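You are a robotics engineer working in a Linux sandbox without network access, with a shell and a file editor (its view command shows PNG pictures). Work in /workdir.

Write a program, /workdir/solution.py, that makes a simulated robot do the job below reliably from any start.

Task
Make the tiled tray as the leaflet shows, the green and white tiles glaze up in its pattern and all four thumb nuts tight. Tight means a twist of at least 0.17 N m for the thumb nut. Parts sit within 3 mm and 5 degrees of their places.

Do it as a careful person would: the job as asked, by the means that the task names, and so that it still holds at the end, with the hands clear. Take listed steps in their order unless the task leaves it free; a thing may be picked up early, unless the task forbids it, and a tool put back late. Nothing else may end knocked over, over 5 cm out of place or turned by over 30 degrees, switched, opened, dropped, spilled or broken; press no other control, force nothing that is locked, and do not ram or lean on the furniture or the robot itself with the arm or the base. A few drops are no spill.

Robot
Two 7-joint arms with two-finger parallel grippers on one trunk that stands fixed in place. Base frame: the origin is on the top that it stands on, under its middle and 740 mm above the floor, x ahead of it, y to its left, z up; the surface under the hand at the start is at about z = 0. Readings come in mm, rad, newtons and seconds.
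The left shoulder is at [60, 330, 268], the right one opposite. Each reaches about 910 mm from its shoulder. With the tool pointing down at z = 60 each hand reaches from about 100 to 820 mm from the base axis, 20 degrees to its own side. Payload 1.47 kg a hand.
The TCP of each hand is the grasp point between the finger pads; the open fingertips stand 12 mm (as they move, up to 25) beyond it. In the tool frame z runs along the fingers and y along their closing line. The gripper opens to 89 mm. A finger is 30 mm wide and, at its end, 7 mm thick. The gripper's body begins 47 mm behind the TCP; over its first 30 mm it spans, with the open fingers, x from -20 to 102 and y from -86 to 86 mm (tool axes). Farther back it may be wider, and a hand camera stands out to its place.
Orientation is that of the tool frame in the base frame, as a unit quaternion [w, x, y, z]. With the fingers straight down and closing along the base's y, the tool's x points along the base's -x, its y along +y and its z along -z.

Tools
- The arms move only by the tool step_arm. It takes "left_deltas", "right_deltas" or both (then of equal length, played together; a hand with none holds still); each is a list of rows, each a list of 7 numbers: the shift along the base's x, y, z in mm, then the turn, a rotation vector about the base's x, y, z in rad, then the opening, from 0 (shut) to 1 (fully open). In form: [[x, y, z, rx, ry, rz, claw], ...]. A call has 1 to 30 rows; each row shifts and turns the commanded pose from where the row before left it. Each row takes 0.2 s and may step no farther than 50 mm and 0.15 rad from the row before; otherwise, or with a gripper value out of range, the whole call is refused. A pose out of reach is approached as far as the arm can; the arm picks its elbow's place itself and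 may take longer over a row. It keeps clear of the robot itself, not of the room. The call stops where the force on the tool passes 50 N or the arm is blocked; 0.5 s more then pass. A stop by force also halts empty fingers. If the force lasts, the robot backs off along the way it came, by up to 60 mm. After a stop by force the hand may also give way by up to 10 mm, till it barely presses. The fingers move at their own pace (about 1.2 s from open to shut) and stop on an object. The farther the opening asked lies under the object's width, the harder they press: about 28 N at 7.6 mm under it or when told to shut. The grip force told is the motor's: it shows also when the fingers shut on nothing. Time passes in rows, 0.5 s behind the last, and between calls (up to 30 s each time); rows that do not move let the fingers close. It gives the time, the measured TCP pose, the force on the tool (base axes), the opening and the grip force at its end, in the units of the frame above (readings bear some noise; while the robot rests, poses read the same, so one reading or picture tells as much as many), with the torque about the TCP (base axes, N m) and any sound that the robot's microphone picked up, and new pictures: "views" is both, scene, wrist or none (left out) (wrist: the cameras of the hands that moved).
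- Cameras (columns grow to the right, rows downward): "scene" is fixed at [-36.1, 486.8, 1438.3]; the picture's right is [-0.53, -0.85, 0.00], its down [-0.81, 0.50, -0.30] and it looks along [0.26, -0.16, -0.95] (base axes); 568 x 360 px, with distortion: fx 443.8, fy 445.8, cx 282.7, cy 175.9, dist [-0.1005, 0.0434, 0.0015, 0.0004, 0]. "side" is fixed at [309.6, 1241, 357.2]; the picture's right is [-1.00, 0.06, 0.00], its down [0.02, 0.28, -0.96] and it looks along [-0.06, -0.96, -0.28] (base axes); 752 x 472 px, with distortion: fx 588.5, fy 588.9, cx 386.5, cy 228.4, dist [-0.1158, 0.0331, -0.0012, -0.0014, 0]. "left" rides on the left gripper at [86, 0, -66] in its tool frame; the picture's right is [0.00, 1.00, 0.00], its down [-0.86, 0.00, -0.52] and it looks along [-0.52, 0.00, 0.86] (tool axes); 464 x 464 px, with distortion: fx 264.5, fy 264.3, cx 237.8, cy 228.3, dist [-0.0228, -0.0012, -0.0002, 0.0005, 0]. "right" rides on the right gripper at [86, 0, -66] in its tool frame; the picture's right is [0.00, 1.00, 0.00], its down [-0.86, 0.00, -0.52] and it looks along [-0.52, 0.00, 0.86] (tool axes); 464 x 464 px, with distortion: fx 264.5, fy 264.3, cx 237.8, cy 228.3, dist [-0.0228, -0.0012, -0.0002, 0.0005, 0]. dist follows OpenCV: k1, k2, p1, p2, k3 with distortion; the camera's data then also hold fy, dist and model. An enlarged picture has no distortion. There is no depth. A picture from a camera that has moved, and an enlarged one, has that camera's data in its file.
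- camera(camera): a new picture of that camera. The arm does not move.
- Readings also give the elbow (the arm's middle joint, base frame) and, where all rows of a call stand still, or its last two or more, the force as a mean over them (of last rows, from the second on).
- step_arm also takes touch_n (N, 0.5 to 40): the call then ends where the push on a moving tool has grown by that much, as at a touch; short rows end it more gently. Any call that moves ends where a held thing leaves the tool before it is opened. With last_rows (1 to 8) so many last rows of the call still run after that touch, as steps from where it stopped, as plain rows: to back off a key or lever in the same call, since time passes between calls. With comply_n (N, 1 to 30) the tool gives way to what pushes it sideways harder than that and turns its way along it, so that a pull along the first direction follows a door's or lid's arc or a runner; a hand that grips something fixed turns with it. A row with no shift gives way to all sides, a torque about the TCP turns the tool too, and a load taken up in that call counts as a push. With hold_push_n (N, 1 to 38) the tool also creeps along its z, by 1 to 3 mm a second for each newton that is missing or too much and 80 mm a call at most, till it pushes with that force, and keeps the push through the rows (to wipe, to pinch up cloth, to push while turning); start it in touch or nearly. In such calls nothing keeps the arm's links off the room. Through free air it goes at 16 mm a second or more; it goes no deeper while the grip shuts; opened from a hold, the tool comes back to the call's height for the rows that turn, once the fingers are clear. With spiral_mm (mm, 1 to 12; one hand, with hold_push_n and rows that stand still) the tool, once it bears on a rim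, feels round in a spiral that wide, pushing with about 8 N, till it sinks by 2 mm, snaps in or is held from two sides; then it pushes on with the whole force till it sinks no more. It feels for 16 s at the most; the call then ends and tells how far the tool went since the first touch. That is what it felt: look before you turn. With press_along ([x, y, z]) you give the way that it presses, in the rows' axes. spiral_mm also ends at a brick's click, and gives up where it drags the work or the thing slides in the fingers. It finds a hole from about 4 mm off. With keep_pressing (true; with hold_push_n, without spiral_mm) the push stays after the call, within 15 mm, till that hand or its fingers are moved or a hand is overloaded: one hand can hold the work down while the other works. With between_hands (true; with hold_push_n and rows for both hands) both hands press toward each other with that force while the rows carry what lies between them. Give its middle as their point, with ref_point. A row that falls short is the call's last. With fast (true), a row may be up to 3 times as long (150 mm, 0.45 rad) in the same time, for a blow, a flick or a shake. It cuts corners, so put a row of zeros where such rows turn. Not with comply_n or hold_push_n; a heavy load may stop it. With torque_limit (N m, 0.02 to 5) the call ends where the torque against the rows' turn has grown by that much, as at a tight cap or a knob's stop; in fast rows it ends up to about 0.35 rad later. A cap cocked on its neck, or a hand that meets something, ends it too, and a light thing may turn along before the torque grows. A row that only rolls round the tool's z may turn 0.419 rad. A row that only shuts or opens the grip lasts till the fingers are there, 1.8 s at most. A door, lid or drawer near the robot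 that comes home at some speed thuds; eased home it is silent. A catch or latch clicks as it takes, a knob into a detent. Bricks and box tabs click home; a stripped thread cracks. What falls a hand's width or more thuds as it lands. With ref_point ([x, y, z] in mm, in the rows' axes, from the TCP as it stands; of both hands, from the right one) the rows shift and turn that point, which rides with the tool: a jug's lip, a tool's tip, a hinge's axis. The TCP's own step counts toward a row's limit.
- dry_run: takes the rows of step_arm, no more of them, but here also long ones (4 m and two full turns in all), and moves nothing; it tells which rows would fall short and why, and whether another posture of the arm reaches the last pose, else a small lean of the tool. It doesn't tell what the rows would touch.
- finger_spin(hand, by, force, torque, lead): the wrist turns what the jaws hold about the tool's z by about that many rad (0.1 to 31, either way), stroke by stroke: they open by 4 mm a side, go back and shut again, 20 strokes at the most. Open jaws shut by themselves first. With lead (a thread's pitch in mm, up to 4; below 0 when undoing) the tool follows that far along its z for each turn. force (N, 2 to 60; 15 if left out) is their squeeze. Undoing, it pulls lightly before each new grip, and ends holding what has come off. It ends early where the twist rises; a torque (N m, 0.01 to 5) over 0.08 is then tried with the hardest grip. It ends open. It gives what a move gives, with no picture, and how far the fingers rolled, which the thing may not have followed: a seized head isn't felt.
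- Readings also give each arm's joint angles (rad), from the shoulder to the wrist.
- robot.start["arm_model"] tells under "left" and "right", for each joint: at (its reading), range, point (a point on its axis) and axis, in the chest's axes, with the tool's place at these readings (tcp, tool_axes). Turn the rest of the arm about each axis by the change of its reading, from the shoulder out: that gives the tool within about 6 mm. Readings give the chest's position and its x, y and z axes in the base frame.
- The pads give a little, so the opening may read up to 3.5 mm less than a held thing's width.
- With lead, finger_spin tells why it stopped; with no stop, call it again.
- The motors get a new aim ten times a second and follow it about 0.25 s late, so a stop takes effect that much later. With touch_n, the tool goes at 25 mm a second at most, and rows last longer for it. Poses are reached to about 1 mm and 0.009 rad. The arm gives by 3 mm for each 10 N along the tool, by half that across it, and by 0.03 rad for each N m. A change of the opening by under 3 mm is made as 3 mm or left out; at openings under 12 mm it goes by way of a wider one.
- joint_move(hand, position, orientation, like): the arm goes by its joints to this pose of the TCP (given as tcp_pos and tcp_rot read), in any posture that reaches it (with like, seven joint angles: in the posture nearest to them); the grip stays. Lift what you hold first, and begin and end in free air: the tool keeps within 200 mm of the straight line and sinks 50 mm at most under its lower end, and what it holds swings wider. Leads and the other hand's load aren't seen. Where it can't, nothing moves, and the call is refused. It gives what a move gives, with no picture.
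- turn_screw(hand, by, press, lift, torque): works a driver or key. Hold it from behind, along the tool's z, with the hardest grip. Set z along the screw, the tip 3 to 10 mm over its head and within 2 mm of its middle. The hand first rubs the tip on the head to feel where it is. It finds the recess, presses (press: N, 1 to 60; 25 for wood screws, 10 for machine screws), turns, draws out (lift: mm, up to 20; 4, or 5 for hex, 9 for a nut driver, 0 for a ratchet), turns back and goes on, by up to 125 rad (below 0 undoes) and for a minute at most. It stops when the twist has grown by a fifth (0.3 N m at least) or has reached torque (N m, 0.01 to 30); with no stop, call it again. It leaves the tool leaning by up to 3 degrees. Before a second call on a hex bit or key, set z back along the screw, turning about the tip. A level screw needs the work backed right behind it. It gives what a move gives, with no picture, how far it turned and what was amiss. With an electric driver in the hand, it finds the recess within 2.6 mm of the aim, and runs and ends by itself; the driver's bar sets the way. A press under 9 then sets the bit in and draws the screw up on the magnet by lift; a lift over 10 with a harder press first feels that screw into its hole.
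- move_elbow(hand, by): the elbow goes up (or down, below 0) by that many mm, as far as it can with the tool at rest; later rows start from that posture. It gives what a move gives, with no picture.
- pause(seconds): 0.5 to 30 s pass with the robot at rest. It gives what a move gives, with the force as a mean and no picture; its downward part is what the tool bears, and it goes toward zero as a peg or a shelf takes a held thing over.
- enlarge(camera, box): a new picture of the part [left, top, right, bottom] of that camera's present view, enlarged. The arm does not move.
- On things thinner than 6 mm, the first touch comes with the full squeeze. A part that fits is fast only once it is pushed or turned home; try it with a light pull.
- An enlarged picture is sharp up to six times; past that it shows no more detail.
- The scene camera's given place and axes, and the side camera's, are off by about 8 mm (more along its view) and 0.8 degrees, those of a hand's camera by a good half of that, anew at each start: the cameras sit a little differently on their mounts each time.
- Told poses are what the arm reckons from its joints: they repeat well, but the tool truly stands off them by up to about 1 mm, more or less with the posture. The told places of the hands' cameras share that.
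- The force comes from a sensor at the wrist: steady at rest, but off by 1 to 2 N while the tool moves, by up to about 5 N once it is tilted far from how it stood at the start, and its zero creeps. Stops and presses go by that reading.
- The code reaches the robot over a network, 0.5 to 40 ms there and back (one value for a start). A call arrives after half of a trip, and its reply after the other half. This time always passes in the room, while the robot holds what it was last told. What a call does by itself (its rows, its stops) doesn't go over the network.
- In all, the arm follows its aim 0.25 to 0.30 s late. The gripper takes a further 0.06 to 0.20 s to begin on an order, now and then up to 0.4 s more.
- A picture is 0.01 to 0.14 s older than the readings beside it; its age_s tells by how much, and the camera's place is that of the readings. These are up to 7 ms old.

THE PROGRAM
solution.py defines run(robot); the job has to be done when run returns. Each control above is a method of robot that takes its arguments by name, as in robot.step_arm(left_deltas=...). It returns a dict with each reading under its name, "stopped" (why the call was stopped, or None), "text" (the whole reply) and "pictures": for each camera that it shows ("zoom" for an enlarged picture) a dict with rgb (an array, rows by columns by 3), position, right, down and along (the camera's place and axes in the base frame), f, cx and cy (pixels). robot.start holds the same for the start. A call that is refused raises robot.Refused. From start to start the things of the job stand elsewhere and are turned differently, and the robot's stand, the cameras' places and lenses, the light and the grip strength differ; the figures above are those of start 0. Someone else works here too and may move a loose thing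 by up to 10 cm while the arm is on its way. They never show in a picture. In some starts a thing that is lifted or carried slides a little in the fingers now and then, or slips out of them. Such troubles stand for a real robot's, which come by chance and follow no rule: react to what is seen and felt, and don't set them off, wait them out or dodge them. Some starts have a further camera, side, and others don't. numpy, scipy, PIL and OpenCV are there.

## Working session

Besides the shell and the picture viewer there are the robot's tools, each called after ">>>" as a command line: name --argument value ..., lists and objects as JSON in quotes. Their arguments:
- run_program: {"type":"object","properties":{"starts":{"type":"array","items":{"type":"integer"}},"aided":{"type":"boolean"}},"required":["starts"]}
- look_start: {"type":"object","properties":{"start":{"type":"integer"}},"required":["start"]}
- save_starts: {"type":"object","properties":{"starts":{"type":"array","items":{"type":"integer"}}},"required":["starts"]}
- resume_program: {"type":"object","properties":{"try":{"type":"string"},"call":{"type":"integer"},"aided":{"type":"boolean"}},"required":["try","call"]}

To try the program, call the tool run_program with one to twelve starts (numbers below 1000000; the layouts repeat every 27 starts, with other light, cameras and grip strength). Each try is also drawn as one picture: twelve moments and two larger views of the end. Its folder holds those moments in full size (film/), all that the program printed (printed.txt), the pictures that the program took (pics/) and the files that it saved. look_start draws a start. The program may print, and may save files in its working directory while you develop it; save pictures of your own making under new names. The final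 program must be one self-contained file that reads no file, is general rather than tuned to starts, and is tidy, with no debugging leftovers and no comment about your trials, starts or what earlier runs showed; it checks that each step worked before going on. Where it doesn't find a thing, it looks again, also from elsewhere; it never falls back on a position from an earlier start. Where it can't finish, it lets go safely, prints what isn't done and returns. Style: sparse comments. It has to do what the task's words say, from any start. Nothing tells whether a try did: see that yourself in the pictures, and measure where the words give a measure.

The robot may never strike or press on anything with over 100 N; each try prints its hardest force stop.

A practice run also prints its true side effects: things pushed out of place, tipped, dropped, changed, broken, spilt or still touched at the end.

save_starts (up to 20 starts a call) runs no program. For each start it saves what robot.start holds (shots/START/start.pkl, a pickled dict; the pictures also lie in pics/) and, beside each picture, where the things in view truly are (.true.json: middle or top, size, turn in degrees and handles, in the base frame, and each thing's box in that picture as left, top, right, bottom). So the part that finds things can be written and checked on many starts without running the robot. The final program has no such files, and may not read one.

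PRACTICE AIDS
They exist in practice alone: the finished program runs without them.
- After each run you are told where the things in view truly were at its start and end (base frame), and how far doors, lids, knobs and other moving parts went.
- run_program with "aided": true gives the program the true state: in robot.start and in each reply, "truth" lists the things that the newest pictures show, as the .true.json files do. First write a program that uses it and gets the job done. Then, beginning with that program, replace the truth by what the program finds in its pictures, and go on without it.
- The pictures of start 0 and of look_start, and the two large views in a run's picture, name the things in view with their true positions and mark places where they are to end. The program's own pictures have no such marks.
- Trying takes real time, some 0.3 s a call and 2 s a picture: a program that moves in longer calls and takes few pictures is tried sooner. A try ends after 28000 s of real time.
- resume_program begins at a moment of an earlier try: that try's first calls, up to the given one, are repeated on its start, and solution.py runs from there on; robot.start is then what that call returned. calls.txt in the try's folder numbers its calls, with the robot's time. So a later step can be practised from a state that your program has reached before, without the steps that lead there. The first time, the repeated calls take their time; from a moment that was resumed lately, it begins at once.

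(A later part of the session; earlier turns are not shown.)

```bash
cd /workdir; cat dev/wrap.py dev/full.py dev/inject.py dev/res.py; cat dev/t19.py; cat dev/tv.py; ls runs/032_start171
```

```text
import pickle, traceback, sys, os, zlib, base64
np.set_printoptions(precision=1, suppress=True, linewidth=220)
DEV = dict(skip_tighten=False, steps=None, out='out.txt')
class Spy:
    def __init__(s, robot):
        s.r, s.start, s.Refused, s.rec, s.clock, s.truth, s.snaps = robot, robot.start, robot.Refused, [], 0, None, {}
        s.states = {}
        if DEV.get('state'): s.start = {**s.start, **DEV['state']['start']}
    def __getattr__(s, name):
        def call(**k):
            try: r = getattr(s.r, name)(**k)
            except s.Refused as e:
                s.rec.append((name, k, str(e))); P('REFUSED', name, str(e)[:300]); raise
            s.rec.append((name, k, r)); s.clock = r.get('clock', s.clock)
            if name == 'camera': s.truth = r.get('truth')
            st = r.get('stopped')
            if st and 'as much as was asked' not in st: P('STOP', name, st[:160])
            for key in r:
                if ' hand ' in key or (key == 'sound' and r[key]): P('KEY', key, r[key])
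            return r
        return call
DEPTH = [0]
def P(*a): print('%4d %4.0f' % (len(SPY.rec), SPY.clock), ' ' * DEPTH[0], *a, file=OUT, flush=True)
def fT(T):
    e = np.degrees([yaw_of(T), tilt_of(T)])
    return '(%.1f,%.1f,%.1f|%.1f%s)' % (*T[:3, 3], e[0], ' t%.1f' % e[1] if e[1] > .3 else '')
def F(a):
    if isinstance(a, Arm): return a.name[0].upper()
    if isinstance(a, Part): return ''.join(w[0] for w in a.kind.split()) + fT(a.T)
    if isinstance(a, Step): return 'S%d' % STEPS.index(a)
    if isinstance(a, View): return 'view'
    if isinstance(a, np.ndarray) and a.shape == (4, 4): return fT(a)
    if isinstance(a, (list, tuple)): return '[' + ' '.join(F(x) for x in (a if len(a) < 5 else a[-1:])) + ']'
    if isinstance(a, float): return '%.2f' % a
    return str(a)[:40]
def trace(cls, name, before=True, after=False, extra=None):
    f = getattr(cls, name)
    def g(self, *a, **k):
        if before: P(name, *map(F, a), *[F(v) for v in k.values()])
        DEPTH[0] += 1; del FITS[:]
        try: r = f(self, *a, **k)
        except Mishap as e:
            if not getattr(e, 'told', 0): P('MISHAP', e); e.told = 1; MISHAPS.append('%d:%s' % (len(SPY.rec), e))
            raise
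        finally: DEPTH[0] -= 1
        if after: P(name, *([] if before else map(F, a[:2])), '->', F(r), extra(self, *a) if extra else '')
        return r
    setattr(cls, name, g)
FITS, MISHAPS, EXAMS = [], [], []
_fit = fit
def fit(*a):
    r = _fit(*a); FITS.append('%.2f/%.2f/%.2f' % r[:3]); return r
_fm = fit_mount
def fit_mount(*a):
    E, s = _fm(*a); P('mount', difference(np.eye(4), E) * [1, 1, 1, 1000, 1000, 1000], '%.2f' % s, F(a[1]), err(a[1])); return E, s
def err(p):
    T = [t for t in SPY.truth or [] if t['name'].endswith(p.kind)]
    if not T: return ''
    t = min(T, key=lambda t: norm(t['centre'] - p.centre)); d = p.centre - t['centre']
    return 'err%s%s%s' % (d[:2] if p.kind == 'board' else d, '' if 'nut' in p.kind else '%.1f' % wrap(np.degrees(yaw_of(p.T)) - t['yaw'], 180), ' TILT%d' % t['tilt'] if t['tilt'] else '')
_look = Arm.look
def look(arm):
    v = _look(arm); b = JOB.bench
    SPY.snaps[len(SPY.rec)] = dict(name=arm.name, error=arm.error, mount=arm.mount, opening=float(arm.reading('opening')), table=arm.table,
        load=arm.load and (arm.load.kind, arm.load.T), tray=[(p.kind, p.T) for p in b.tray], loose=[(p.kind, p.T) for p in b.loose])
    return v
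Arm.look = look
_init = Assembly.__init__
def init(self, robot):
    global JOB
    _init(self, robot); JOB = self
    if DEV.get('state'): restore(self, DEV['state'])
def state(j):
    b = j.bench; pp = lambda p: (p.kind, p.T)
    return zlib.compress(pickle.dumps(dict(arms=[dict(error=a.error, mount=a.mount, table=a.table, gap=a.gap, calibrated=True) for a in j.arms],
        bench=dict(empty=b.empty, depth=b.depth.astype(np.float32), seen=b.seen, top=b.top, unsearched=b.unsearched), board=pp(b.board),
        start={'arm_model': SPY.start['arm_model'], 'pictures': {h: {k: v for k, v in SPY.start['pictures'][h].items() if k != 'rgb'} for h in ('left', 'right')}},
        placed={STEPS.index(s): pp(p) for s, p in b.placed.items()}, loose=[pp(p) for p in b.loose], rests=[pp(p) for p in b.rests], tight=[STEPS.index(s) for s in j.tight])))
def restore(j, s):
    b = j.bench; vars(b).update(s['bench']); b.board = Part(*s['board']); b.loose = [Part(*p) for p in s['loose']]
    b.placed = {STEPS[i]: Part(*p) for i, p in s['placed'].items()}; j.tight = {STEPS[i] for i in s['tight']}
    for a, d in zip(j.arms, s['arms']): vars(a).update(d)
    j.survey = j.choose_first_side = lambda: None; b.rests = [Part(*p) for p in s.get('rests', s['loose']) if 'tile' in p[0]]
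    for p in b.loose: p.trust = SURVEYED
_build = Assembly.build
def build(j, steps):
    if DEV.get('state') and len(steps) <= len(DEV['state']['placed']): return
    if len(MISHAPS) > DEV.get('cap', 99): raise RuntimeError('cap')
    SPY.states[len(SPY.rec)] = state(j); P('BUILD', len(steps) - 1); return _build(j, steps)
Assembly.build = build
Assembly.__init__ = init
_refresh = Bench.refresh
def refresh(b, view, *a):
    old = list(b.loose); r = _refresh(b, view, *a)
    for p in old:
        if p not in b.loose: P('- gone', F(p), err(p))
    for p in b.loose:
        if p not in old: P('+ new', F(p), err(p))
    return r
Bench.refresh = refresh
_route = Rig.route
def route(j, arm, T):
    r = _route(j, arm, T); b = arm.outfit(); k = [j.risk(arm, t, b) for t in r[::-2]]; p = arm.polar(T)
    P('go', F(arm), fT(T), 'r%.0f roll%.1f rows%d risk %.2f max %.2f q35 %s elb %.0f' % (p[0], p[3], len(r), k[0], max(k), arm.reading('joint angles')[[2, 4]], norm(arm.reading('elbow') - arm.joints(arm.T)[1]))); return r
Rig.route = route
def hand(a, *_): return 'F%s %s open%.1f' % (a.reading('contact_force'), 'dev%s' % (difference(_[0], a.T)[[0, 1, 5]] * [1, 1, 1000]) if _ and np.ndim(_[0]) else '', a.reading('opening'))
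for n in 'pick set_aside move_aside drag haul put_in tighten inspect relocate_tray calibrate find_board free_hands'.split(): trace(Assembly, n)
trace(Arm, 'touch', False, True, hand); trace(Arm, 'spin', False, True, hand); trace(Arm, 'wring', False, True, hand)
trace(Arm, 'unwind', False, True, lambda a: '%s %s' % (a.reading('joint angles'), fT(a.T))); trace(Arm, 'circle')
trace(Assembly, 'gauge_load', False, True, lambda j, a: '%s grasp%s %s' % (FITS, fT(DOWN @ a.grasp), err(a.load)))
trace(Assembly, 'start_thread', False, True, lambda j, a, *_: hand(a))
trace(Bench, 'track', False, True, lambda b, *_: '%s %s %s' % (FITS, F(b.board), err(b.board)))
trace(Bench, 'confirm', False, True, lambda b, v, p: '%s rel%s %s' % (FITS, fT(inv(b.board.T) @ p.T), err(p)))
trace(Bench, 'forget'); trace(Assembly, "loosen"); trace(Assembly, "shove"); trace(Assembly, 'examine', True, True, lambda j, g: 'clutter %d' % len(j.bench.loose[-1].clutter) if j.bench.loose else '')
trace(Bench, 'rummage', False, True)
_adopt = Assembly.adopt
def adopt(j, s):
    r = _adopt(j, s)
    if r: P('ADOPT', F(s), F(j.bench.placed[s]))
    return r
Assembly.adopt = adopt
_rec = recognise
def recognise(*a):
    s, p = _rec(*a); EXAMS.append(len(SPY.rec)); P('RECOG %.2f' % s, F(p), p.toppled, err(p)); return s, p
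_tighten = Assembly.tighten
def tighten(j, step, *a):
    if DEV['skip_tighten'] and STEPS.index(step) not in DEV.get('but', ()): j.tight.add(step)
    else: return _tighten(j, step, *a)
Assembly.tighten = tighten
def squeeze():
    for n, k, r in SPY.rec:
        for p in (r.get('pictures') or {}).values() if isinstance(r, dict) else ():
            p['rgb'] = cv2.imencode('.jpg', np.asarray(p['rgb']), [cv2.IMWRITE_JPEG_QUALITY, 94, cv2.IMWRITE_JPEG_SAMPLING_FACTOR, cv2.IMWRITE_JPEG_SAMPLING_FACTOR_444])[1].tobytes()
_run = run
def run(robot):
    global SPY, OUT
    SPY, OUT, t = Spy(robot), open(DEV['out'], 'w'), time.time()
    if DEV['steps']: del STEPS[DEV['steps']:]
    try: _run(SPY)
    except Exception:
        P(traceback.format_exc()); print(traceback.format_exc()[-250:])
    finally:
        if DEV['out'] == 'out.txt': squeeze(); pickle.dump((SPY.start, SPY.rec, SPY.snaps), open('rec.pkl', 'wb')); pickle.dump(SPY.states, open('states.pkl', 'wb'))
        print('sim %.0f real %.0f cpu %.0f placed %d tight %d' % (SPY.clock, time.time() - t, time.process_time(), len(JOB.bench.placed), len(JOB.tight)), ' | '.join(m.replace('the ', '') for m in MISHAPS)[:300])
DEV.update(cap=25)
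DEV.update(skip_tighten=True, cap=45, seed=3)
INJ = dict(rng=None, rows=None, done=set())
_pick2 = Assembly.pick
def pick2(j, arm, part, *a):
    INJ['rng'] = rng = INJ['rng'] or np.random.default_rng(int(abs(SPY.r.start['left_joint angles'][0]) * 1e3) + DEV.get('seed', 0))
    INJ['rows'] = None
    if len(j.bench.placed) not in INJ['done']:
        INJ['done'].add(len(j.bench.placed)); INJ['rows'] = int(3 + rng.exponential(9))
    return _pick2(j, arm, part, *a)
Assembly.pick = pick2
_follow = Arm.follow
def follow(arm, poses, gaps=None, **o):
    n = INJ['rows']
    if arm.load and n is not None:
        if n < len(poses) or o:
            INJ['rows'] = None; rng = INJ['rng']
            if n and not o: _follow(arm, poses[:n], gaps and gaps[:n])
            if not arm.load.is_tile and rng.random() < .6 and 330 < arm.polar(arm.T)[0] < 560 and clearance(arm.T[None, :3, 3] * [1, 1, 0], JOB.bench.tray) > 30:
                rot = [0, rng.uniform(.3, .7), 0] if arm.load.material == BRASS else [rng.choice([-.6, .6]), 0, 0]
                T = raised(arm.T, 5); _follow(arm, [T @ twist([0, 0, 0, *np.array(rot) * k / 6]) for k in range(1, 7)])
            g = arm.gap; _follow(arm, [arm.T], [arm.load.size[1] + 22]); _follow(arm, [raised(arm.T, 12), raised(arm.T, 25)]); _follow(arm, [arm.T], [g])
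            P('INJECT', arm.load.kind, fT(arm.T)); raise Mishap('X')
        INJ['rows'] -= len(poses)
    return _follow(arm, poses, gaps, **o)
Arm.follow = follow
DEV['state']=pickle.loads(zlib.decompress(base64.b64decode(b'eJzsXQu8VUXVP4f3Q0RUEDVUSoPI0jTNV6DsnZpo5itL7VNRkq/UDDEF35+aj9BSEZ+ECpZaiO9HqDfQ8oHPxMQXBPlA8QmBKCrf/c92nbP2OrNmZu9zudwLe36/defOnFl7Zs9zzfrvNXNGu8vWblcy7tSx/ce0O3zEMceP/enY/gi0HzZixC9HjB3T69gTjjlu1DcPPeKXI4Z985gTjh75v4ePGHH4qLFj1jh0xLAjfnns8SNHnHDEyLGXjh3T3qQcO6bjsUcmSS4dO6R0ztioPHTsuWP3Hdt/SHlIuyHtfjN2eKcx7Y8cOeq4YWBq87Ptxp5/XvJ72zHlncb+4Ac/2GN5ozN/hpRGjh16fnTGGju+/tzc5e8P6nLC3bv3fumEQWseecc9T+07eND1fbYcUhrV8W+fnrTfeotePKHhkb6XrzevMd2m5947YbN9tmx4uf17E98f+fGgG+/5dbd5Px3ccPNrl/2588ZbDnq579FXL0e6kzpvtuP9iweVnO6DQWMbizGm/TG/POHYkWOHdxzeBe81fI30W63bWM4DR/U84LoLoobXbjv+yl7DFjR8fdmWpVnn/7shHjT+49dePmDnU66fcBny3efYrf82edO44f6LJi/b/pG+DaU/nHTDyOefaHhv6IbbfOPoAQ23PTXxvy808nXtsHXb9YYtGHTG++e8O37uD/8WVs6Rhw89epilnG0bAz0aa/zb1Rof3tNW32vcevXBA/92WL/vHrfLdTubZ7Y96vDjxu6284+2Nm5MlyMOP/p/h444fOSwI8eed0JjdxnezlUt1+70x/G7N772T447alLbKec2zPnJjz/Ze9fRg677eK+z+j40u2HK7b9695nLzx100sTb20eN6b624LCzNtzxlEE3nXLxBgctWtJwznl//vHuV45ueHWdfT/69J2TG7Y5qn2XiY3pHtxo4JdG/r5vULUMX99Vwr9Pvv68dd79fsPyfuOHP37UgoYftp095ZBz/t3w+czHl6x95AE7Dys3HICG222rH20x7IHdGn4+75BfHPeXbRpK2x2+75FzFwya/PKBe8x/cr2GHfcY8Rr4ek/4bZcZRy0Y9Er/rlt8bXZYww3fxN5k/dAgT/1s4N/GDP3uws8nmAYZ/vVKYwzf/LwTho1pP3TYsUcMH5uM3GOOGznK0v77DPnlkO7nmj4w9Ft81J1iG3WDn12zjbvYhWshrtwig4WzuhbSOkXLFq5whWsS10LmpSabtVbp+a4J6zALb7lYgApXuMK1NFfP3JJ/1ipmwy9cKxAHCle4whXO5VrIJqep5ryWUIZmci2kbVp3JbZ0V9Rf4VZt10JmphW1BVphRVr5M0MLaZuWXk2tzBXVWbjCtSzXdGjGilutVoJrIWtKS6+mFu9adScsXOHqdC1kasq/53G65lqeVoJrIS1VTJFZ3SosFBWucCvUZerxK0fp1lzLU0tzLWSJaV2V1gJd65KCCle4JnatbjJaSTq4whUu1BWbnMIVLtC1CFl5hY3ClrBirhDXhG/SimuhxbhCsilc4VZV13TL3qozFbQIuWFVqtCMrthpF65wTeJa4uy0ugI7uV0LWXFW1erN6op6KFzh8rmWqHRbYd8drDKuhaw4q2r1whWbnMIVbvV0xZzocy1kxVk9Ktu4OtajwhWucFW3Wn13ULjCqa7YaReucIUrrc5yd7EBaTGuqN3CFa753YqaAptkPJfTrO5ga3TFrNecrtjkFK5wLcy1LB1c2RbUuApnXAEB5XSt/gUKt+o6OdjKmYLlpkq84kZJxjKL1aTs+jUdzhEs82BZBktNFWzSMusZlcJdOc1se4VyTW2U0xmt3gtQOe1n+VqgRb5P4VZTV7MA+eZYOW+IiaIaLpdTEeV0uKz+/EWpRJDnVmYZsFcQwS/+LaeHarnEn/lFijILltlb06/0ZFaO6j/pYKWU6ZDr13oSy2A5S9DNm7EYmZyzkOJHpSMpvUAsT8o83aIXIHd+9sIVa0zhWqfLvgCJYM4FyLUElUs107D7CfYC1CyYsvw1rxu6AaR1SlaVpXIsb1s7868KrhTsyuXqOl9/rqIEojSiaGHLU8kalG8R/sL1OVlm0SftPCuyQIUrXNO5ZtsB1a4X6gJSLqVnEzm71HIoJapdckTQ8r4BwbIzqObNY774p/q+th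m1ZTtHrYa7FV1EUVxRdvEe7rk97ysGVILMyN0JU0zF1qdwrdq1pAWo+oTafYObQxTR/kblJg5WlslSyuWZEtK1rNQzxSmz7UpwIa/mfN+VXHr+f8negXmZV9TsXk7/k8422wJUuMK1Lpd9ARLB4AVIhl0rVO0OSE69ksNeJO8WqJ5gmFActh7lWPcpstxCnHxPz16yBTi/+i6g5fI491a5Wh571bkeVbhV2K2Sbd3EOyA2QMoUFqM7vXiwLFkCvt5Uc2UceRekVOJSauyLYMkRFDND/WoQSz2LYO26Lyq2JbiQN1q5JeSuprt88X+1A5t+uAKGPctTCaYTp3nTj2r60hWuBbqaXuDrQVn6V1r/0rx9yqM/cpc1cy3UivEiWJkKUmsHny7Yo2jCSKXjzxHBmlyVUoUHrXUVuuept+pqX7pwmZxfBddUwzH1XB6stmA6cZo3/aj0k5ugdIVr+c6te2nKYLZ83V3VFmTSHk9UprEgM3DnZx9WwUG5U6lZj6ozQ806I9ch/3pUs0GSv9vndv7kL2pE8tXstPRtS01GZRF0uGKxWZHOuh6V+IaIN2dJuHJZDJXKf7J72DG+dFcJeXDl6YVb9V3zrTjNFGQzoQiWy7UfAZTSwZpZNH+wlC2jGplfBNVJujadf9q3JDA1JYojHlT74GKXUrhgp/f21AitjuP08lQq3KrpWt8S4zZZ43qGdLBcLouge4NgGzjlmtm7jqB7fi9m98KtSi5sAUpvvdkgL9ajVdQ14UrQdK6OBUixXqntzzxGGxo1A2dFupr9RTPlW7jW59RtuOzOLccVC1DhWrnLtizlW4BEUA6cwhWuZTnRgWt6N0vZrOWqccUCVDiLq5m2swTdj6o/KDc11sRKoaiXV4PlplHBFa5wLcqleyzvz+KXZi1VjSsWoMJZXIv+6sC+4mgLUDkVLOdbgERQDhzXoEoycA9C98+FK1xml+6xpsfz31ZGkayuWIAKZ3GteQHyrEu2BaiUCta7AGVGbVrOdFC4VdS5vnNZqa5YgApncZnWlBbmnKWTPbamP/OY9MjIpIJrQUO8cIVrua5YgAq3OjnZY2v6M49Jj4xiASpc4ZraFQtQ4VZpV/M5xQpagIoVp3ArwtXRzVoQ0qO7YgEq3OrkZI+t6c88Jj0yigWocM3vVvV+5fjWlA+69AhNDVg+nJt0rihc4ZrclVfQAlRo5ApXuDwubAEq6wM2NZybdLIoXOGa2pVXygLUKpQhhWuBLpuc0xpd6o30QZcakqkBmxrOTTxdFK5wTevKTbQAlbKsRzJxPYr9wq2uTnbBVcTl2AEVC1DhWqsrN80CJIJOVbZ3tSoWoMJld6tKpyl2QIVbjVy5GRYgmbhYgApXOM0VC1DhViNXXiELkDtxsQAVrnCKc4wUfUimBmxqODfRNFG4wq0YV861AImgy2BBDhyZuHbQFQtQymX62CNbTRbV3vJcqCCXGpKpAZsazvXPEIUr3Ap05VawANUzMa4Ck2oTvn5z1Ua2rwNWvTZqqiZzjKPUkEwN2NRwrn+GKFzhVqArN8kClOXXzN8kuJenQrnH3cqqDYc0smrWeYZOKFshy5P1cZQakqkBmxrOdUwNhSvcinfpDqssQCIolxj3rzULkAi68SPXGMyxt1r1XIa121Wx2YKpywzKpbIIpjpDirdkKXPrX6EcfdI2FjwPC3tyatClBmxqOPvGf+EKt1JdusMGLkBZfq1veXLzykc1q3Jvhbk6FhHvo5ss6CpkxkZZBYSEsGXC2vdrn5V+cLEAFW5VdukOa1+ARNDV+VnYHvQsT5mC/gXIHWwly1OWhcCbPg0xOBeD1K+ounSbW4LVENsifRHkoZRaTjZKa3d6h7X25hRj2SlvBI7B6vAtFqDCtXQnumi6O9uXGGdiD69necoU9G6mMin3VvTyRFXNi2pvA/0IyXI6ddlW5ekHp2cjPa3zQekfLSHnj86QdVObrWJbsku9W6rGWIjVdtm5l9SfpjRcsQAVrqW77AtQ+teSKygzyra0eXZe3g2RCDbz8mR5erqebHODeyXKPps4Ocqpn8sld9OWtB9doXwrWXnVcbL72YSpEv+tVB2SZdEnU/zFAlS4VcJZFiARTHXvkj4t+WdP55P9Qd+GyB1csctT7Xpkza5SjYpr6gWoLld2hRwvlHrb2g7lCq1yCxBzqVcLqB0ZSPdY/oNLRCwVrnAt2QUsQCxYV492PjlzsEUtT/ZwhalUDYoqyRJsPa7OpauccqtisPK6Zdfuxb8aZXpG4QrX8px3ARLJ68nKnVG2YMblSQTrXJ6s+yML+xeRlrpIpdCC7sSrpPPtNFeVYKprMfGG1YRzNdKWnLJkq63dwhWuBbnaBcgRrGcD5N9qOYPZeJt4efJtiCpvmGK3jH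7PgrOq7ICyu9oWrFblahAsiSDvtbSAlSrBsuzQqZBarYUrXMtzvgVIpF5xGTVlMOPyVOf+KPWGIshzKvH6E8EkzhlclZ2lQZUv5HQxwJ24FQfTfZZ/NFepLCW0OnWhwrVO596kN+GUKB/l3Fo1adC3PGXcH+nB2mLIBUesTlpwdXPeFuQ1vZoGU7WRrhxH1ZUKV7gW7ZpNCM+UUVMGveuRXICCg0IXYilGuY7gauSCFqB00P2rO5iJt9QSg6nKKZV4sFS4wrUit7I67Mpbj+QClCmYkjZrM+ITRTpJsQA5nLfJ8gsJq2SwlAqWeLBUuMIVrgW5Jt091ZmZ+3HF5GF3tVNuywyWnMEmfHKxABWucKuD8w/nJtybFU5xzQgXtv5gqXCFK9zq4ura4hSTRS630pS3zRUsOX8tek3hCrfauiZFo5qmSIUrXOEKV7jVwNW1xSkWnMIV< truncated 96920 characters >x4FTgWOBa4FzgXuJ5XHgVOBY4FrgXOBeYnkcOBU4FrgWOBe4F7gdcrSxv86Zl/3bcUS377LYtffmt4sVTgWOBa4FzgXuhb8fujnNowY3tOGH0/114IXu2r1Y4VTgWOBa4FzYD4fPpu7S7DghOCLierbvSPOztY8pVjgVOBa4FjiXrQ5ZNmlffxkXh0NeNnK80fZR6y/leCHie6zCqcCxwLXAuZCjjTic9W5J429eaErzsu29eGnHC7Ffj1U4FTgWuBY4F+JwiO05t3N8cuvPUv7me59O43rghdj3xyqcChwLXAucy1M3TEyOODHdn4dcbw/cv0JyQssKydZ/TvOw1R1brHAqcCxwLXAuxPNcNH9Vxw3RFm0TI8R+P/BCtGsVTgWOBa7lf59eK9n5+2k8z2fmpPnY2J+HWKHml1d1vND65xbrXaevm/z1wnWTZx5L6xlnT06+ckTK36x5yVpuz58VDlozue19KS/0z65iveu5DZI93tkg+fdmU93fk38xxXFCJ567XvLknesmX10rbe+3H015oadfXqen+rFpefaZ8nMbct9wv/D7s874h7vv3J5ZKz7p+B6zDVR/byz+z/264vfTfIrc98bvYEfgfaz+82PpfYydIH6J49A+Nog4pBumPOz4HWwafA92xyrtEq/01pop3wwS74Sd4vfYO/gdeB5sKXbP6i5np3YRnsr6xXHu+/Gfnc3FBsPvwPPA92DDrfpceR7uiTx59Ac7jEwe7om2sf/YbfqXh3vC7/Bb+gZ/lod78nmrPNwTfo7fk6eP4yEXm9fU9odCN/qZZ78nxoIxI+4V/egnx0OO4zBf4f0V4ip4f4R5i1X8Mf1EPi9vZe9+MNdgPBkX9KOfHA853lMhroL3Znjvxaodl3kFejKejAv60U+OhxzzO8tTZ9X0Za7D+aO/sXlrbZwZX853njgvzm+1srUc1/Stqs+Fca5G1s5vNbLGw1YjazxsNbJZHjavrM29zSbkkbU5ddYmxMr6NsEwRta3CRZbFyPr24RsDsxKsiHeyp7RKsn6NiGbA7OSrG8TsjkwkS8n69sEy5Fo8uVk/c/9/VPzyIbeTRwIWV/fPLI2zr7OMbIh+xs7ViG7H3uOQv4me22Vkw35uew1XVbfgH+1e6mSbMivG1aSLTWfiJENzWPy2GebP+W1kxavXo1tt/WNamSz6yp5Zf31nDyy/ZnT2NZ8YmR9e841Gitbas0tRjZkzzl+jKx/r3N8+h8jG9rPGv3j5jl9bRsykpWsZAdHdiTev7X0uRZbV8rGxjz/lrLtMc/dIZ+Cb4t53g/5MlvXyLsvAL44dn0jxMXErquEuJjY9Rw/Bw7P8LHrSH7uHdbJYtev/Jw/rIHF5gvycw2xdhibp8jPccS78LH5kfzcSqxRxuZlCu2PE5sPKpRXLXZ/nFricWrhceBU4FjgWuBc4F5ieRw4FTgWuBY4F7iXWB4HTgWOBa4FzgXuJZbHgVOBY4FrgXOBezl3p3R/nXFT0rgeOCL27jny1UaXp80qnAocC1wLnAvcC/nUXvzZWBfjAzfE/joc47vHp/nerMKpwLHAtcC5wOmQo+36rd/nOCE4ooVPLZ1Mn7e026+H3G9W4VTgWOBa4Fyot7+bxuGcvnj55PYt07ge8rxt8vL7ko0eLFY4FTgWuBY4F3K0EYfDvjpwQ+RlY58e2ju+K40VsgqnAscC1wLnwt/E9rx9yMouvxttrrpdmpdtu59McPv1WIVTgWOBa4FzufGba7j9eeCENjxiteSc362a/OVDaVzPB85IY4aswqnAscC1wLkQ0/P7bdP9eWiLtokPIlaIvX/YA8jqihtMSR746JSkaf6U5KAfTHHxPPdus57L8bbtwZOTWX9I44P+/vjaye8uXNvt+2P1Vwds1D3WGyX3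/2qj5FOnbZQcutuGyXHbTk3G77hBcv0JU5JRj6bxQWP+vV7y5VvXS+ZeUax+jkFi1F7511tt+81I+SD2rILfgeeB7+EetervUUVMHDFyxgexz5Xjavd8wd3P8DxWd37nVbePFffXcnf+s+0Hp6e8EzaB7y+6IN0XC56H+x3exyrtEr+EzbDj0D68FHYC/tj4Hfge7JjVG5dP7RM81c2vP9/2kyOfc/YFm8fv4ZuxnfA82D14H6vwU8Q50R/sGxjLd9MP7OBduz7u+Ko83JMf95SHe6I//Bb7TXxmHu6JPnEM+k8f83BPxH/SN4uXysM9EX+KThbPhRzxpxzH1j2Iq2Wd2uJ9rGZzk7r3Hp5P5chjShwteVWZN5DfjvkLa85Ws74b/dL3Nm5xchyH9z4srx3zHuIsrFqcF+PJuKBfbB5X+ok854HxZFzQj35yPOSYH/F+CvMs4iys2nE5f+jp3lPpHhf0o58Wx0F+O+ZnvLdj1fTlvOflyxhnxwt2jy/nm/PG+DOO9Be96B/HsdgOq5zfamVrOa7FAlYja+Ncjayd32pkjYetRtZ42GpkszxsXlmuw6xNyCMbsgmxsr5NMIyR9W2C5cCMkfVtQjYHZiVZ3yZkc2BWkvVtQjYHZiVZ3yZYDkyTLydbii8z+XKy/uf+M20e2WwOTb4bKFlf3zyyNs6+zjGypXiNmLEK2f3YcxTyN9lrq5xsyM9lr+lysiH/avdSJdmQXzesJFtqPhEjG5rHxMpm50957aTN26qx7ba+UY1sdl0lr6y/npNH1s9pnEfWz2nMtRIr69tzrtFY2dD+zvbucCXZkD3n+DGy/r3O8el/jGypNca4eU5f24aMZCUr2cGRHYn3by19rsXWlbKxMc+/pWx7zHN3yKfYPi2VnvdDvszWNSqtM/g+FF8cu74R4mJi11VCXEzsek6Ii4ldR/Jz77CmFLt+5ef8YS0sdt3MzzXEO+mxeYr8tT7WLGPzI/m5lVgLjc3L5Od0Ys02Nh9UaH+cXU5e5NZltznjBccJ0Tbruaybst5qNZRXLXZ/nFricWrhceBU4FjgWuBc4F5ieRw4FTgWuBY4F7iXWB4HTgWOBa4FzgXuJZbHgVOBY4FrgXOBe+FvcrRtPmnZZNKOaX429ushvufRhWN7KpwKHAtcC5wLe+zw2ZTTxjk+CG6IvXs4xvJnpjnfrMKpwLHAtcC5sB8OOdq+OGVFxwfBEX3lhfHJ5GPS/XXW2aBY4VTgWOBa4Fw+tlyal404HPgg9umhbdojPxv53qzCqcCxwLXAuZCjjTicad9J+aAXF6f76OzStEry5h9WTg6/pljhVOBY4FrgXIjDIbZnzh4pH0Sb5GUjz9s7P5vk2rUKpwLHAtcC5/J/X1jP7dUDJwQfNPm6tZPdNls7mXhvGivEfj1WD3xoavL0wqnJh9bZMHls1oYupmfqahs4boi2aPuhDdO4HmKG2PvH6vHLbpqcvMamybd3SusP194kWWb8xsnhk1M+6Nhrprr2tvnLBsmxP9wgee6UYj1j3oT6Okrn/M69FoyaN2PG7M6O5o6x0+qO7+xY5sTOHTqnTKuf9uNpj5zQ2TFuQcPBH+g86Vvpp40d23/2s5/d/t3u4v6ZVtfdwkmf+M/JdXXNKpGloaFhqLswcEXKjdSyhCs31D0YwLIkK7eEX5VLsHpLsm5SbiQWtMqp24gZh4YlW7n03xHT4TzlPaHcUPdjQMqSrVzmXxWV91rRlT8Ci06aiorKe640LbGWr3t6LeVGZpFyA1/qM6XvJ31Lha/rQ000W9MlezDwukUpV6HUlWiiQg8GQbmeca5BuTo4+DLK+XpU0n24KVdXRjlfD1/34a9cXVMp5XxFfN0HWLmwwvl0q6sLfFU4WvDw/atTQ6GU6kLp0tT3rPTVrYRyffToddj+1q2hj9GuoBz2IEa50AiUPG/9q1xBMRZY8ypX/utyZ66vDiW/6Aflcp+5UK+GnXJuSbyhOaRc2VMT7Fav0lRet7ClHADlCitNOZQr1bFsqaBbfakm+l25hnAvY85cOe1Ka1amhf5WLoVyXalGuSpb6HflQtYytmvV6Ta4yvU1KIOmXGmt+025vlOUqL6Fvy47efF0KK11rcr1KJlTuez0N6RbZe2aSrQQ6l5tyjXnVq7svLpbtYrKFdQLNdtPpcHaqkK5Sl2vUq4flcucury9GDWqyu6XLwOhXPMSrVxumz6qcSB060ftalFuoMpAKBd14EZKtb0eTUn/LOcpBkK5HNr1LrE6NUQq12/aNRS9eORl2Ue1itoVdGpMlXMPxmV9fH/pVtXc0jtrQd0aR/UY36JOduYaB1e5hvgzF1cain6ise9lOajKpS+99qdyo7JO0HTquePKK9fP91xwgajq4q7XXk6w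+5w1FHVMr8vBUs4t7fXT1DJoRNPGe5RrxKKUOV4/K4d6/XLmultqbEyXCht7f5oalMJX5T1IvyrXT5elPRM2eevzpk5qUDKKjQ6fvf7SrbhAVLVyjc4X9CztFv9qKP6iPnWGo0f3Xg8r3oQDo11+J+6VUfWNDSVKJdHRo0to1+/KVXvPNZZWrpJ2pXSr76/3A/rjqaBK5fKduGpehR9q5YLfhHpYzdkMP/Lke6qpTrmSJ86US70vWlV7mZZSLo92NSgX/qqoXJVa9VXO0y6HetVoV+bEZS/LmtQrec/l0a6qU1datwFwBb49yXHy+ugUa1EqKlfjinOZNZRo7aq76UqXcqrlikcst0DU6+SV0zRWu+xpjVCu1lLez2W1q065xvriDIY/3AS6seQFWUq56i7PSk487tIM3XCoMipdYGls8BZaKlyvVWlSXrnwgXIrZ5pln9n6XJ71ZU9dn05W6cnzLspW1q7eFGvIft1HuXLaVXeeyilX0zJDzyVZH3rKHu0/lVZSrp8eCzLrljXoVnzqCd6jGeXsl5XOnPtRfynXXNtlWW5lvbG4dlJQv8zMy5Trl5JZQ6leM1Ypy6z5BFQpr1w/nLSichW9avkyitKfXF1x1PtBOXcD16JcP7OQtauVUa7GM9fvpV+VKzz1Bg5TC9WYKU2je8oQKNdc4m2GmojUTBli5Qb2uhxa5Qb4nsutXP8Yy2GpXEN/uoIavXh/l7RLNWeTaehv8hHKtMkvVSlnGtakXY9ueZXro0NGm+6n7YbG+tqVq1HBYhqovF1IiyPdmprc2xc9xc39R9fxcQX6O0K5mkpDQy3add+q7uSMbux17hrQmI8bqjh1A6BbL+ViPXdT94NnU0NdQ2OvM8fJ634S57NhoFxzb+Uay4c7FPRKT5F7Kbb737rMTZjR1JHIObUbBOUqaVfQo6H7MbspXZHs0a1xdLoKVvhF3lPXv8o191auUhRORrcm95iNivxndENdak9Gp181psrlU62flWuuSTmuPf5N1SwYS3cqRxe8QeVpSW+PMZDKNUYpx0oX/6JcXXqmGhqaGnr5hPrC/6J06/5Z4Zj9qZz9ZYeqEPjWe3wbmpuaUk/XZAqmdiT9T5x2qW49R+1H5Xr+Mt0a69xjXCXtmusz6+cF5RqKGjU4S2IreRWV676oe8Z0AJVDtwaHlc5cg81vTB+nZ50paldpZVfAhT26oF2/nrliMeUa65xtqOjIuzVrbEjTePact4yf63EFMZdl+jzU7/ecr1xjY31hGCsoV8hPWu8SnmTMiP1ZuGjjLErhaa/ORm2AlGPFO32srKBc8WWDnlur53ZzuqV3btSjYlOvZ9kB0K14WTrlKl6WzQVb0tyUVa6+UDMfxawxuYtldNOAK1eXnrjRlW+5npPV0OuvENNaSbnUohSM6iAoV6lDhceJhuaiLk3BVxNjlOPcdSs4YLr1OPFI5dxZai76gozfZmZS3+MMIrXrKUOunF179cVrsHjrNaU3ZFPPuazIgg+ict7/Q6WpRzm7x+p72UyCDgunrb4vbTz4uuVRrqm+Nw/ekJlqWWnuuWJzaDbgyvn/L1E8s9HU1Ee9HOZkEJQrpW5YN/u3R7eM9Whqtot2eOhWqXg9aMis56bqFTDl9DNf5NNvaJTL6FhUqt53aOml2ktrNB0hyqXpugomw/5pyE5T3AzMO3Px2g2xchR3OpqLF2CzmX07V83Nvnpx+g21YpSGwkJ8cU2397VY+E0vDQtdL/Tffwd9eKWZtyuzvrnnInQf1/dSrrmoX3P340GtxM3glexo90yk0/8VElLZz+ybYXHVVVMyl2QvRXtp1zzUCua/cLy7K3MlFr7vpetILCHlstoNaedqLSHdsldmKbFB6l7O4vW3ob7kiSur3PA8qX07VfR5vnLlXr0YltqF+tRbud4/Hkl+oPR4B07csL23SpUlWrlAaSi85RpwbCNfuebMo95wNBM1lr7TkyWrLNHKNS/Ryg3baUd/lSVaORUVFRUVFRUVFRUVFZV+LZ3zO/da0Dh/zoGdHc0dY6fVHd/ZscyJnTt0TplWP+3H0x45obNju5M+8Z+T61RUVFRUVFRUVFRUVFRUVFRUVFRUVFRUVFRUVFRUaivxUd8DWZZk3QZGu6HWqViknJSTcoNbpJyUk3KDW6SclJNyg1uknJSTcoNbpJyUk3KDW6SclJNyg1uknJSTcoNbpJyUk3KDW6SclJNyg1uknJSTcoNbpJyUk3KDW6SclJNyg1uknJSTcoNbpJyUk3KDW6SclJNyg1uknJSTcoNbpJyUk3KDW6SclJNyg1uknJSTcoNbpJyUk3KDW6SclHtvKDd8tBsI5YaNegOj3PBQb6B0Gw7qDaBuQ67ewOo2tOoNuG4qKioqKioqKioq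KioqKioqKioqKioqKioqKioqKktq6ZzfudcZ6xf+s2DswbPnzZg+d++OGft0djR3jJ1Wd3xnxzIndu7QOWVa/bQfT3vkhM6OFU76xHO7jCpIvNIiFAqFQqFQKBQKhUKhUCgUCoVCoVAoFAqFQqFQKBQKhUKhUCgUCoVCoVAoFAqFQqFQKBQKhUKhUCgUCoVCoVAoFAqFQqFQKBQKhUKhUCgUCoVCoVAoFAqFQqFQKBQKhUKhUCgUCoVCoVAoFAqFQqFQKBQKhUKhUCgUCoVCoVAoFAqFQqFQKBQKhUKhUCgUCoVCoVAoFAqFQqFQKBQKhUKhUCgUCoVCoVAoFAqFQqFQKBQKhUKhUCgUCoVCoVAoFAqFQqFQKBQKhUKhUCgUCoVCoVAoFAqFQqFQKBQKhUKhUCgUCoVCoVAoFAqFQqFQKBQKhUKhUCgUCoVCoVAoFAqFQqFQKBQKhUKhUCgUCoVCoVAoFAqFQqFQKBQKhUKhUCgUCoVCoVAoFAqFQqFQKBQKhUKhUCgUCoVCoVAoFAqFQqFQKBQKhUKhUCgUCoVCoVAoFAqFQqFQKBSOJPzwoo223PmUv9aMQ62HUCgUCoVZ7C//Jn8nFAqFwuGAA+XX5PeEQqFQOBxQfk4oFAqFSyIOlX+TvxMKhULhQOJQ+zX5O6FQKBQOJA61P5OfEwqFQuFA4lD7M/k5oVAoFA4kDrU/k58TCoVC4UDiUPsz+TmhUCgUDiQOtT+TnxMKhcKBxfe6HR5qf7akj69QKBQONb7X7fFQ+7MldVyFQqFwuOB73T4PtT9bUsZRKBQKhyvKPg/MOLzXxk8oFAqHG8peD824LGnjJRQKhcMVZb+HdlxG+jgJhULhcEfZ76Edp6HWSygUCpdU1HPK0I7bUOshFAqFSzrKzwmFQqFwSUTxTkKhUChcklF+TigUCoVLIg6Vf5OfEwqFQuFgoPycUCgUCpdEHGr/Jj8nFAqFwoHAofZr8m9CoVAoHAyUfxMKhcKBRdm9oUX5OaFQKBxYlP0bXii/JhQKhf2LsovDE+XfhEKhsH9QdlIoFAqFSzLquUAoFAqFSzJqHUwoFAqFSzKK/xEKhULhewH13oNQ14tQKHwvoN5nH1oc7uOuuAehUDjSUXHKQ4PDdZwH63rQ9SEUCocKZcdG1rj297iPlH4KhUJhrSj71b843P3HUPVP14tQKBSObBxqv1HJfwx1v+TvhEKhcGTiUPuJWP8x1P2RnxMKhcKRiUPtJ+TnhEKhUDiQOFj+4M6vd51/yQ43R2Mp+aH2a/JzQqFQOLJwuPm3Sn5uuPm7oT5/QqFQKCyPw8Wv5fVzw8XvDfX5EwqFQmF5lJ+TnxMKhcIlGYebf6vWzw2Vvxvq8ycUCoXC8jjc/Futfm6w/d1Qnz+hUCgUlseR4ueG23PdUJ83oVAoFObD4eLn+uu48m9CoVAoDOFwee9Efk4oFAqFA4Ejxc9V6of8mlAoFApjsJJ/uuKKu+684qiLK+JgPW/1V/tDPe5CoVAoHFiMfW6L9XOGeg9SKBQKhUOBQ/UeivycUCgUCgcD5eeEQqFQuCRif/NiQ+3vhno8hUKhUDg8cKDfAxlsfzfU4ykUCoXC4YXyc0KhUChcknGw3nscKD831OMnFAqFwuGNg+Xn8vo7+TehUCgU9gcOtp/Tc5pQKBQKBxOH2p/JzwmFQqFwIHGo/Zn8nFAoFAoHEofan8nPCYVCoXAgcaj9mfycUCgUCgcDh9qvyb8JhUKhcDBQ/k0oFAqFSzLKzwmFQqHwvYTya0KhUCh8L6D8m1AoFAqFQqFQKBQKhUKhUCgUCoVCoVAoFAqFQqFQKBQKhUKhUCgUCoVCoVAoFAqFQqFQKBQKhUKhUCgUCoVCoVAoFAqFQqFQKBQKhUKhUCgUCoVCoVAoFAqFQqFQKBQKhUKhUCgUCoVCoVAoFAqFQqFQKBQKhUKhUCgUCoVCoVAoFAqFQqFQKBQKhUKhUCgUCoVCoVAoFAqFQqFQKBQKhUKhUCgUCoVCoVAoFAqFQqFQKBQKhUKhUCgUCoVCoVAoFAqFQqFQKBQK8+AZe0xM/+yc37nXwQtG7zVn+tx9OjtmdzR3jJ1Wd3xnxzIndu7QOWVa/bRR00ad0Nmxwkltx35m3F4vNk29u+uQL/55j6PGLOqqK5S1P/n5K/65yyGthc9b7Hf2/U7texx7+9e/clNdsFifKpVXWujqCZ0LRs+bP33u/M6jOqcsGDN97gF7HjBnnxmz3H9HzZqxb/pFw/T5nXt0TmlvefTsKcuNv+Xw9q4rX3jkS8uMvae95eetb+6/01IHtrfWNU8Ys/NNf21vmbf9H989YPMx7S3//PKZU+64d3L7TaOeeOGDp+9524wFo+dOn73fDJqitZuWmpN8d4Nv/W97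a+GPGe7Tus12fvfmFR/rbvGwPz99/nHrzyj9265L7np5uY9d/Ux765htr68/f/am5X67+MSZL2709IzuTx8+drt9j9izxG+7e3ngnJmz51svWz+bDlh76/zz0j9sCGfEfJ38Y19Ke+vBWxb+mJvc2V3+lH69000F6Xnftq+PzUgfupH7bXvr9JV/0F3Oam+d/feMdIWvj2zbnNLeumuha617/cb9rlvJUdMPnTnPdLQuF//oeiWjRMsj8164er/z3m5vebHjb6f84qBle+vYcvmNh/zhmq12be8678hv/vLv/9fS3rXoxZ3/fPcld6VfP77lkwtXa9u4vWXhmTvc8LEtx7W3zP7cIXs+eOkv0vPy/D1Oqvviallh/OjrG9pb/vKry47aedbrBekN93/2z/ve3S197lUbv2/nUe1dbRdP/Z+dNpuefr3HUV2fOuaO09q7PmJHsZ7PWNA0b9bMfWY4LU9Ky4wFjfP3PrAzHZ3WwqDY6PQotWDM/DlzZu05/dAZPSNk49Hetevp86/f/+jFPUdOlej51H7XUuhP+rX10j4tju+Mbmsxd+Z+He5G6zjS/XrRQ//Z8l9P3dfedc8xPz7v7on17V0/efXid56ddUp7a/0Rm3YP7T3tXd/4yAa/P+zCX3bfZV/9/BWvHXF19+3yzP43PPXODTM6jh7e91fHif6ddVP5O6vE15t/Or34bzrwmsJdcNA1mYv/kxemN9RN82bbnXWKux3Sr2ctX2j8uDGFW2fOVum9EfP1gUcXGj9+fKHxvVcu3Fkd/1vypmrpdVO98NCEEzdsWKa95YmZyX4fnnR0b/W6br5tsz/u8rMT21vu2Ge31X6x1AfaW15+5cHknvdfnEovtFvy8YOWueqM559sbzmu9bMXXHTzTunXj/73dwfsvvjS7rvr5z/a6eytl2rv+suXtn/9lQe3LUjve/fHXxvfbawfpwvbXdfessPo4gm2/7S3bJ7eapnLteMHmbup4+x0NI4tDFbPaCxV+HnHuSXvn67sEQP3z+bZu7xMhw4+eMFSB87ce/7Bc7vv1t5ua6kD58ybOX/mnNmdff1w4/HOC0/8E5fMnYe0uo6fsGvrWZzGt+e34h3tziwt/fvrrj216ZWdC775lZaN21Zb+OSWU51vXTBqnzlfK3fo5x76xeLdD1jYsuns8+uvH71Dyx4H/O6/Vx3xeCo8evqsObP3KyNtvz7tjmM+1XXUZ1oKrXU56fp9O7tPy7dcrxY07H1o9/8OSE1/9/8O6/7frJMK/9uX/x34TXfjdPd45ryQuqPTY055YMMZKz+56/e6pm+20/9MvfiLXQV1u/598av3fWav1p6pR6pBOpNY0DR3+j4zp3f/MXr6fjP2nNfZ3vKzsVsfeP5fx2YtX9S5crdv276t7pwtc/xN7lytdXDkubJO9z5Xq8Sdq2deW+O+OXsubEk1/XzL4qP3v37+6bHnyn6dXi6fbCm05s5Vx1Mj4Ex132RNB86avveMfThZ0+oWjEHjNedOnzkr0InKc9xTP375Pn/73hEl57i7vXXK7Kk3fvmmumCxOe7k1vD3xd+lc9xp9fuvXl9XV66j26UdaDm40CFr4rrtX31n6YkHWUe77Hf2/VGnzb/9qMl791dHGxaM/VrHzPkz1pw/c9aMsiN7wMRdv3Ny3aKuD08Yf/52vy52aN93j5i13raHthY+77Lf2ferbT12wsF379VfHW7cf+MKI7vVvbc+0zZuUcuEGbd8acKld/V05Mr/7vOJ2/aa31r4vMV+Z9+/ts9vj9/yg7v3V0dHLRi739wZM2ZXHtlPPbXSAQePv7tlzeVe7fjX2GKHlj5vzrnzxs1vLXzeZb+z76876ppft6zd0V8dHr3/xyqMbN2+O9177K13dS0/88itnliueIqP+OVH9znmR4e2Fj5vsd/Z9+ss/ObxV37uC/3V0aaKHf31mnt+5JD6RV1/n/m5HR+/qDhi/16pbuUnXz+0tfB5l/3Ovt/4jmM2f/CtfhvR5ood/eO4T3Rcvcairq89vu7c3bv+1NPRla76wQan/nxea+HzLvudff/uRw95c8IKn++vji61YOy8jjlz51e2r2aWpnlmaaWX19pyy5/Ob51Wwv7e9fDP79j3ng/1V4fH7P+lCiNrhr7dM/Sb/PDoqVeOPbS18HnLIZ793eH9265/wpjZ/dXRsd2Pdh0HH7DXmrMPDnnPyo7rb63vNDz/xOySjmv6+DX/cdcln6zQ321i+7v0/h2RjssfuAcXrv3Ya9scVdJxjTt5s/bHdv1qf3V0mYodLTWiB2/f+KPJjx5WckQbX3zy9XUuXrqfOto955w1Z8481qAq9njSVjfuvMwJf+za9C+HP/iBzxZ7fMhOnXuf9dZerYXPW1Yr/M6+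3+njr29y+9iDK/S4UrEeT++e2c6YN9+tRFQ0YBe+8PaPZ724qGWjhn8+8MLlV/Z06eVrWtf97lsHtG6Sft7ys8Lv7Psrmvdt//7dO5YYROvylBLf+12u2M2xc675+EWLF3WdesUJf1r2qJ8Uff79rx501QuHty5IP+9auvA7+/78Z3/50z1mDVo33x61xd+/vHBRy4Zb7X7d7htc1dONvX+39Il3th3QOjX9vMV+Z9+/fsq8tV66aJ/+6malGdbVW3z7b79/a1HLpZNW/eM3jvpp0VZNf3qdW285vLXwecs1hd/Z99955HevPfOFfutmpdF8/ttzPr/dW4u6Dr3si6v/bMsLizPWbT8y88bvHN5a+LzLfmffb7Ve412zzpndX92sNJrN/7jsnrNeWtSy+klbrHjgusVb6APnXf6bF78xq7XweYv9zr7fedFXZv7wrf7q5owFo+e759nuu37a0tPGTltmxsGb/H/Bax5/')))
import pickle,sys,numpy as np
np.set_printoptions(precision=1,suppress=True,linewidth=200)
s,rec,_=pickle.load(open('/workdir/runs/%s/rec.pkl'%sys.argv[1].replace('_','_start'),'rb'))
for i in range(int(sys.argv[2]),int(sys.argv[3])+1):
    n,k,r=rec[i-1]
    if isinstance(r,str): print(i,n,r[:100]); continue
    h='left' if 'left_deltas' in k or k.get('hand')=='left' or k.get('camera')=='left' else 'right'
    rows=k.get(h+'_deltas',[])
    print(i,n,h,len(rows),'t',r.get('clock'),r.get(h+'_tcp_pos'),'F',r.get(h+'_contact_force'),'q',r.get(h+'_joint angles'),'el',r.get(h+'_elbow'),r.get('sound') or '',(r.get('stopped') or '')[:40])
    if n=='camera':
        print('    ',[(t['name'],np.array(t['centre']),t['yaw']) for t in r.get('truth') or [] if 'board' in t['name']])
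import sys,pickle,time,glob
from sol import *
from show import sheet
np.set_printoptions(precision=2,suppress=True,linewidth=200)
PAL=np.array([[0,0,0],[200,140,150],[240,220,150],[170,100,40],[255,255,0],[0,140,0],[255,255,255],[60,60,160]],np.uint8)
def draw(v,parts,others=(),sc=2,lab=False,tag=''):
    im=cv2.resize(PAL[v.labels] if lab else v.rgb.clip(0,255).astype(np.uint8),None,fx=sc,fy=sc,interpolation=cv2.INTER_CUBIC)
    for p in parts:
        e=find_edges(v,p,[*parts,*others,*v.loads],1.2)
        if not len(e.points): continue
        r=misfit([e]); sl=np.maximum(1.3,.6*v.focal[0]/norm(e.points-v.eye,axis=1))
        for q,f in zip(v.project(e.points),e.found&(abs(r)<sl)):
            cv2.circle(im,tuple(int(a) for a in ((q+.5)*sc*4-2)),5,(0,0,255) if f else (255,0,0),-1,cv2.LINE_AA,2)
    cv2.putText(im,str(tag),(3,18),0,.6,(0,0,255),2)
    return im
def six(T): return np.r_[T[:3,3],np.degrees(Rotation.from_matrix(T[:3,:3]).as_euler('xyz'))]
@lru_cache(2)
def load(run): return pickle.load(open(f'/workdir/runs/{run.replace("_","_start")}/rec.pkl','rb'))
def snap(run,i):
    _,rec,snaps=load(run); i=min(snaps,key=lambda k:abs(k-i-.1)); s=snaps[i]; r=rec[i-1][2]
    pic=dict(r['pictures'][s['name']]); pic['rgb']=cv2.imdecode(np.frombuffer(pic['rgb'],np.uint8),1)
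    v=View(pic,s['error'],s['table']); v.tool=v.told@inv(s['mount']); v.hide_fingers(s['opening'],1.5)
    v.load=s["load"] and Part(*s["load"]); v.loads=[v.load] if v.load else []; v.truth=r.get('truth'); b=Bench(); tray=[Part(*p) for p in s['tray']]
    if tray: b.board,b.placed=tray[0],dict(enumerate(tray[1:]))
    b.loose=[Part(*p) for p in s['loose'] if p[0]!='rest']
    return v,b
if __name__=='__main__':
    # tv.py cols scale run:i[flags] ...   flags: l labels, n no marks, t track first
    ims=[]
    for a in sys.argv[3:]:
        if ':' in a: run,a=a.split(':')
        i=int(a.rstrip('lnt')); v,b=snap(run,i)
        if 't' in a: print(a,b.track(v))
        ims.append(draw(v,[] if 'n' in a else b.tray+b.loose+([v.load] if v.load else []),sc=float(sys.argv[2]),lab='l' in a,tag=run+':'+a))
    sheet(ims,int(sys.argv[1]))
calls.txt
film
film.png
out.txt
pics
printed.txt
rec.pkl
solution.py
states.pkl
```

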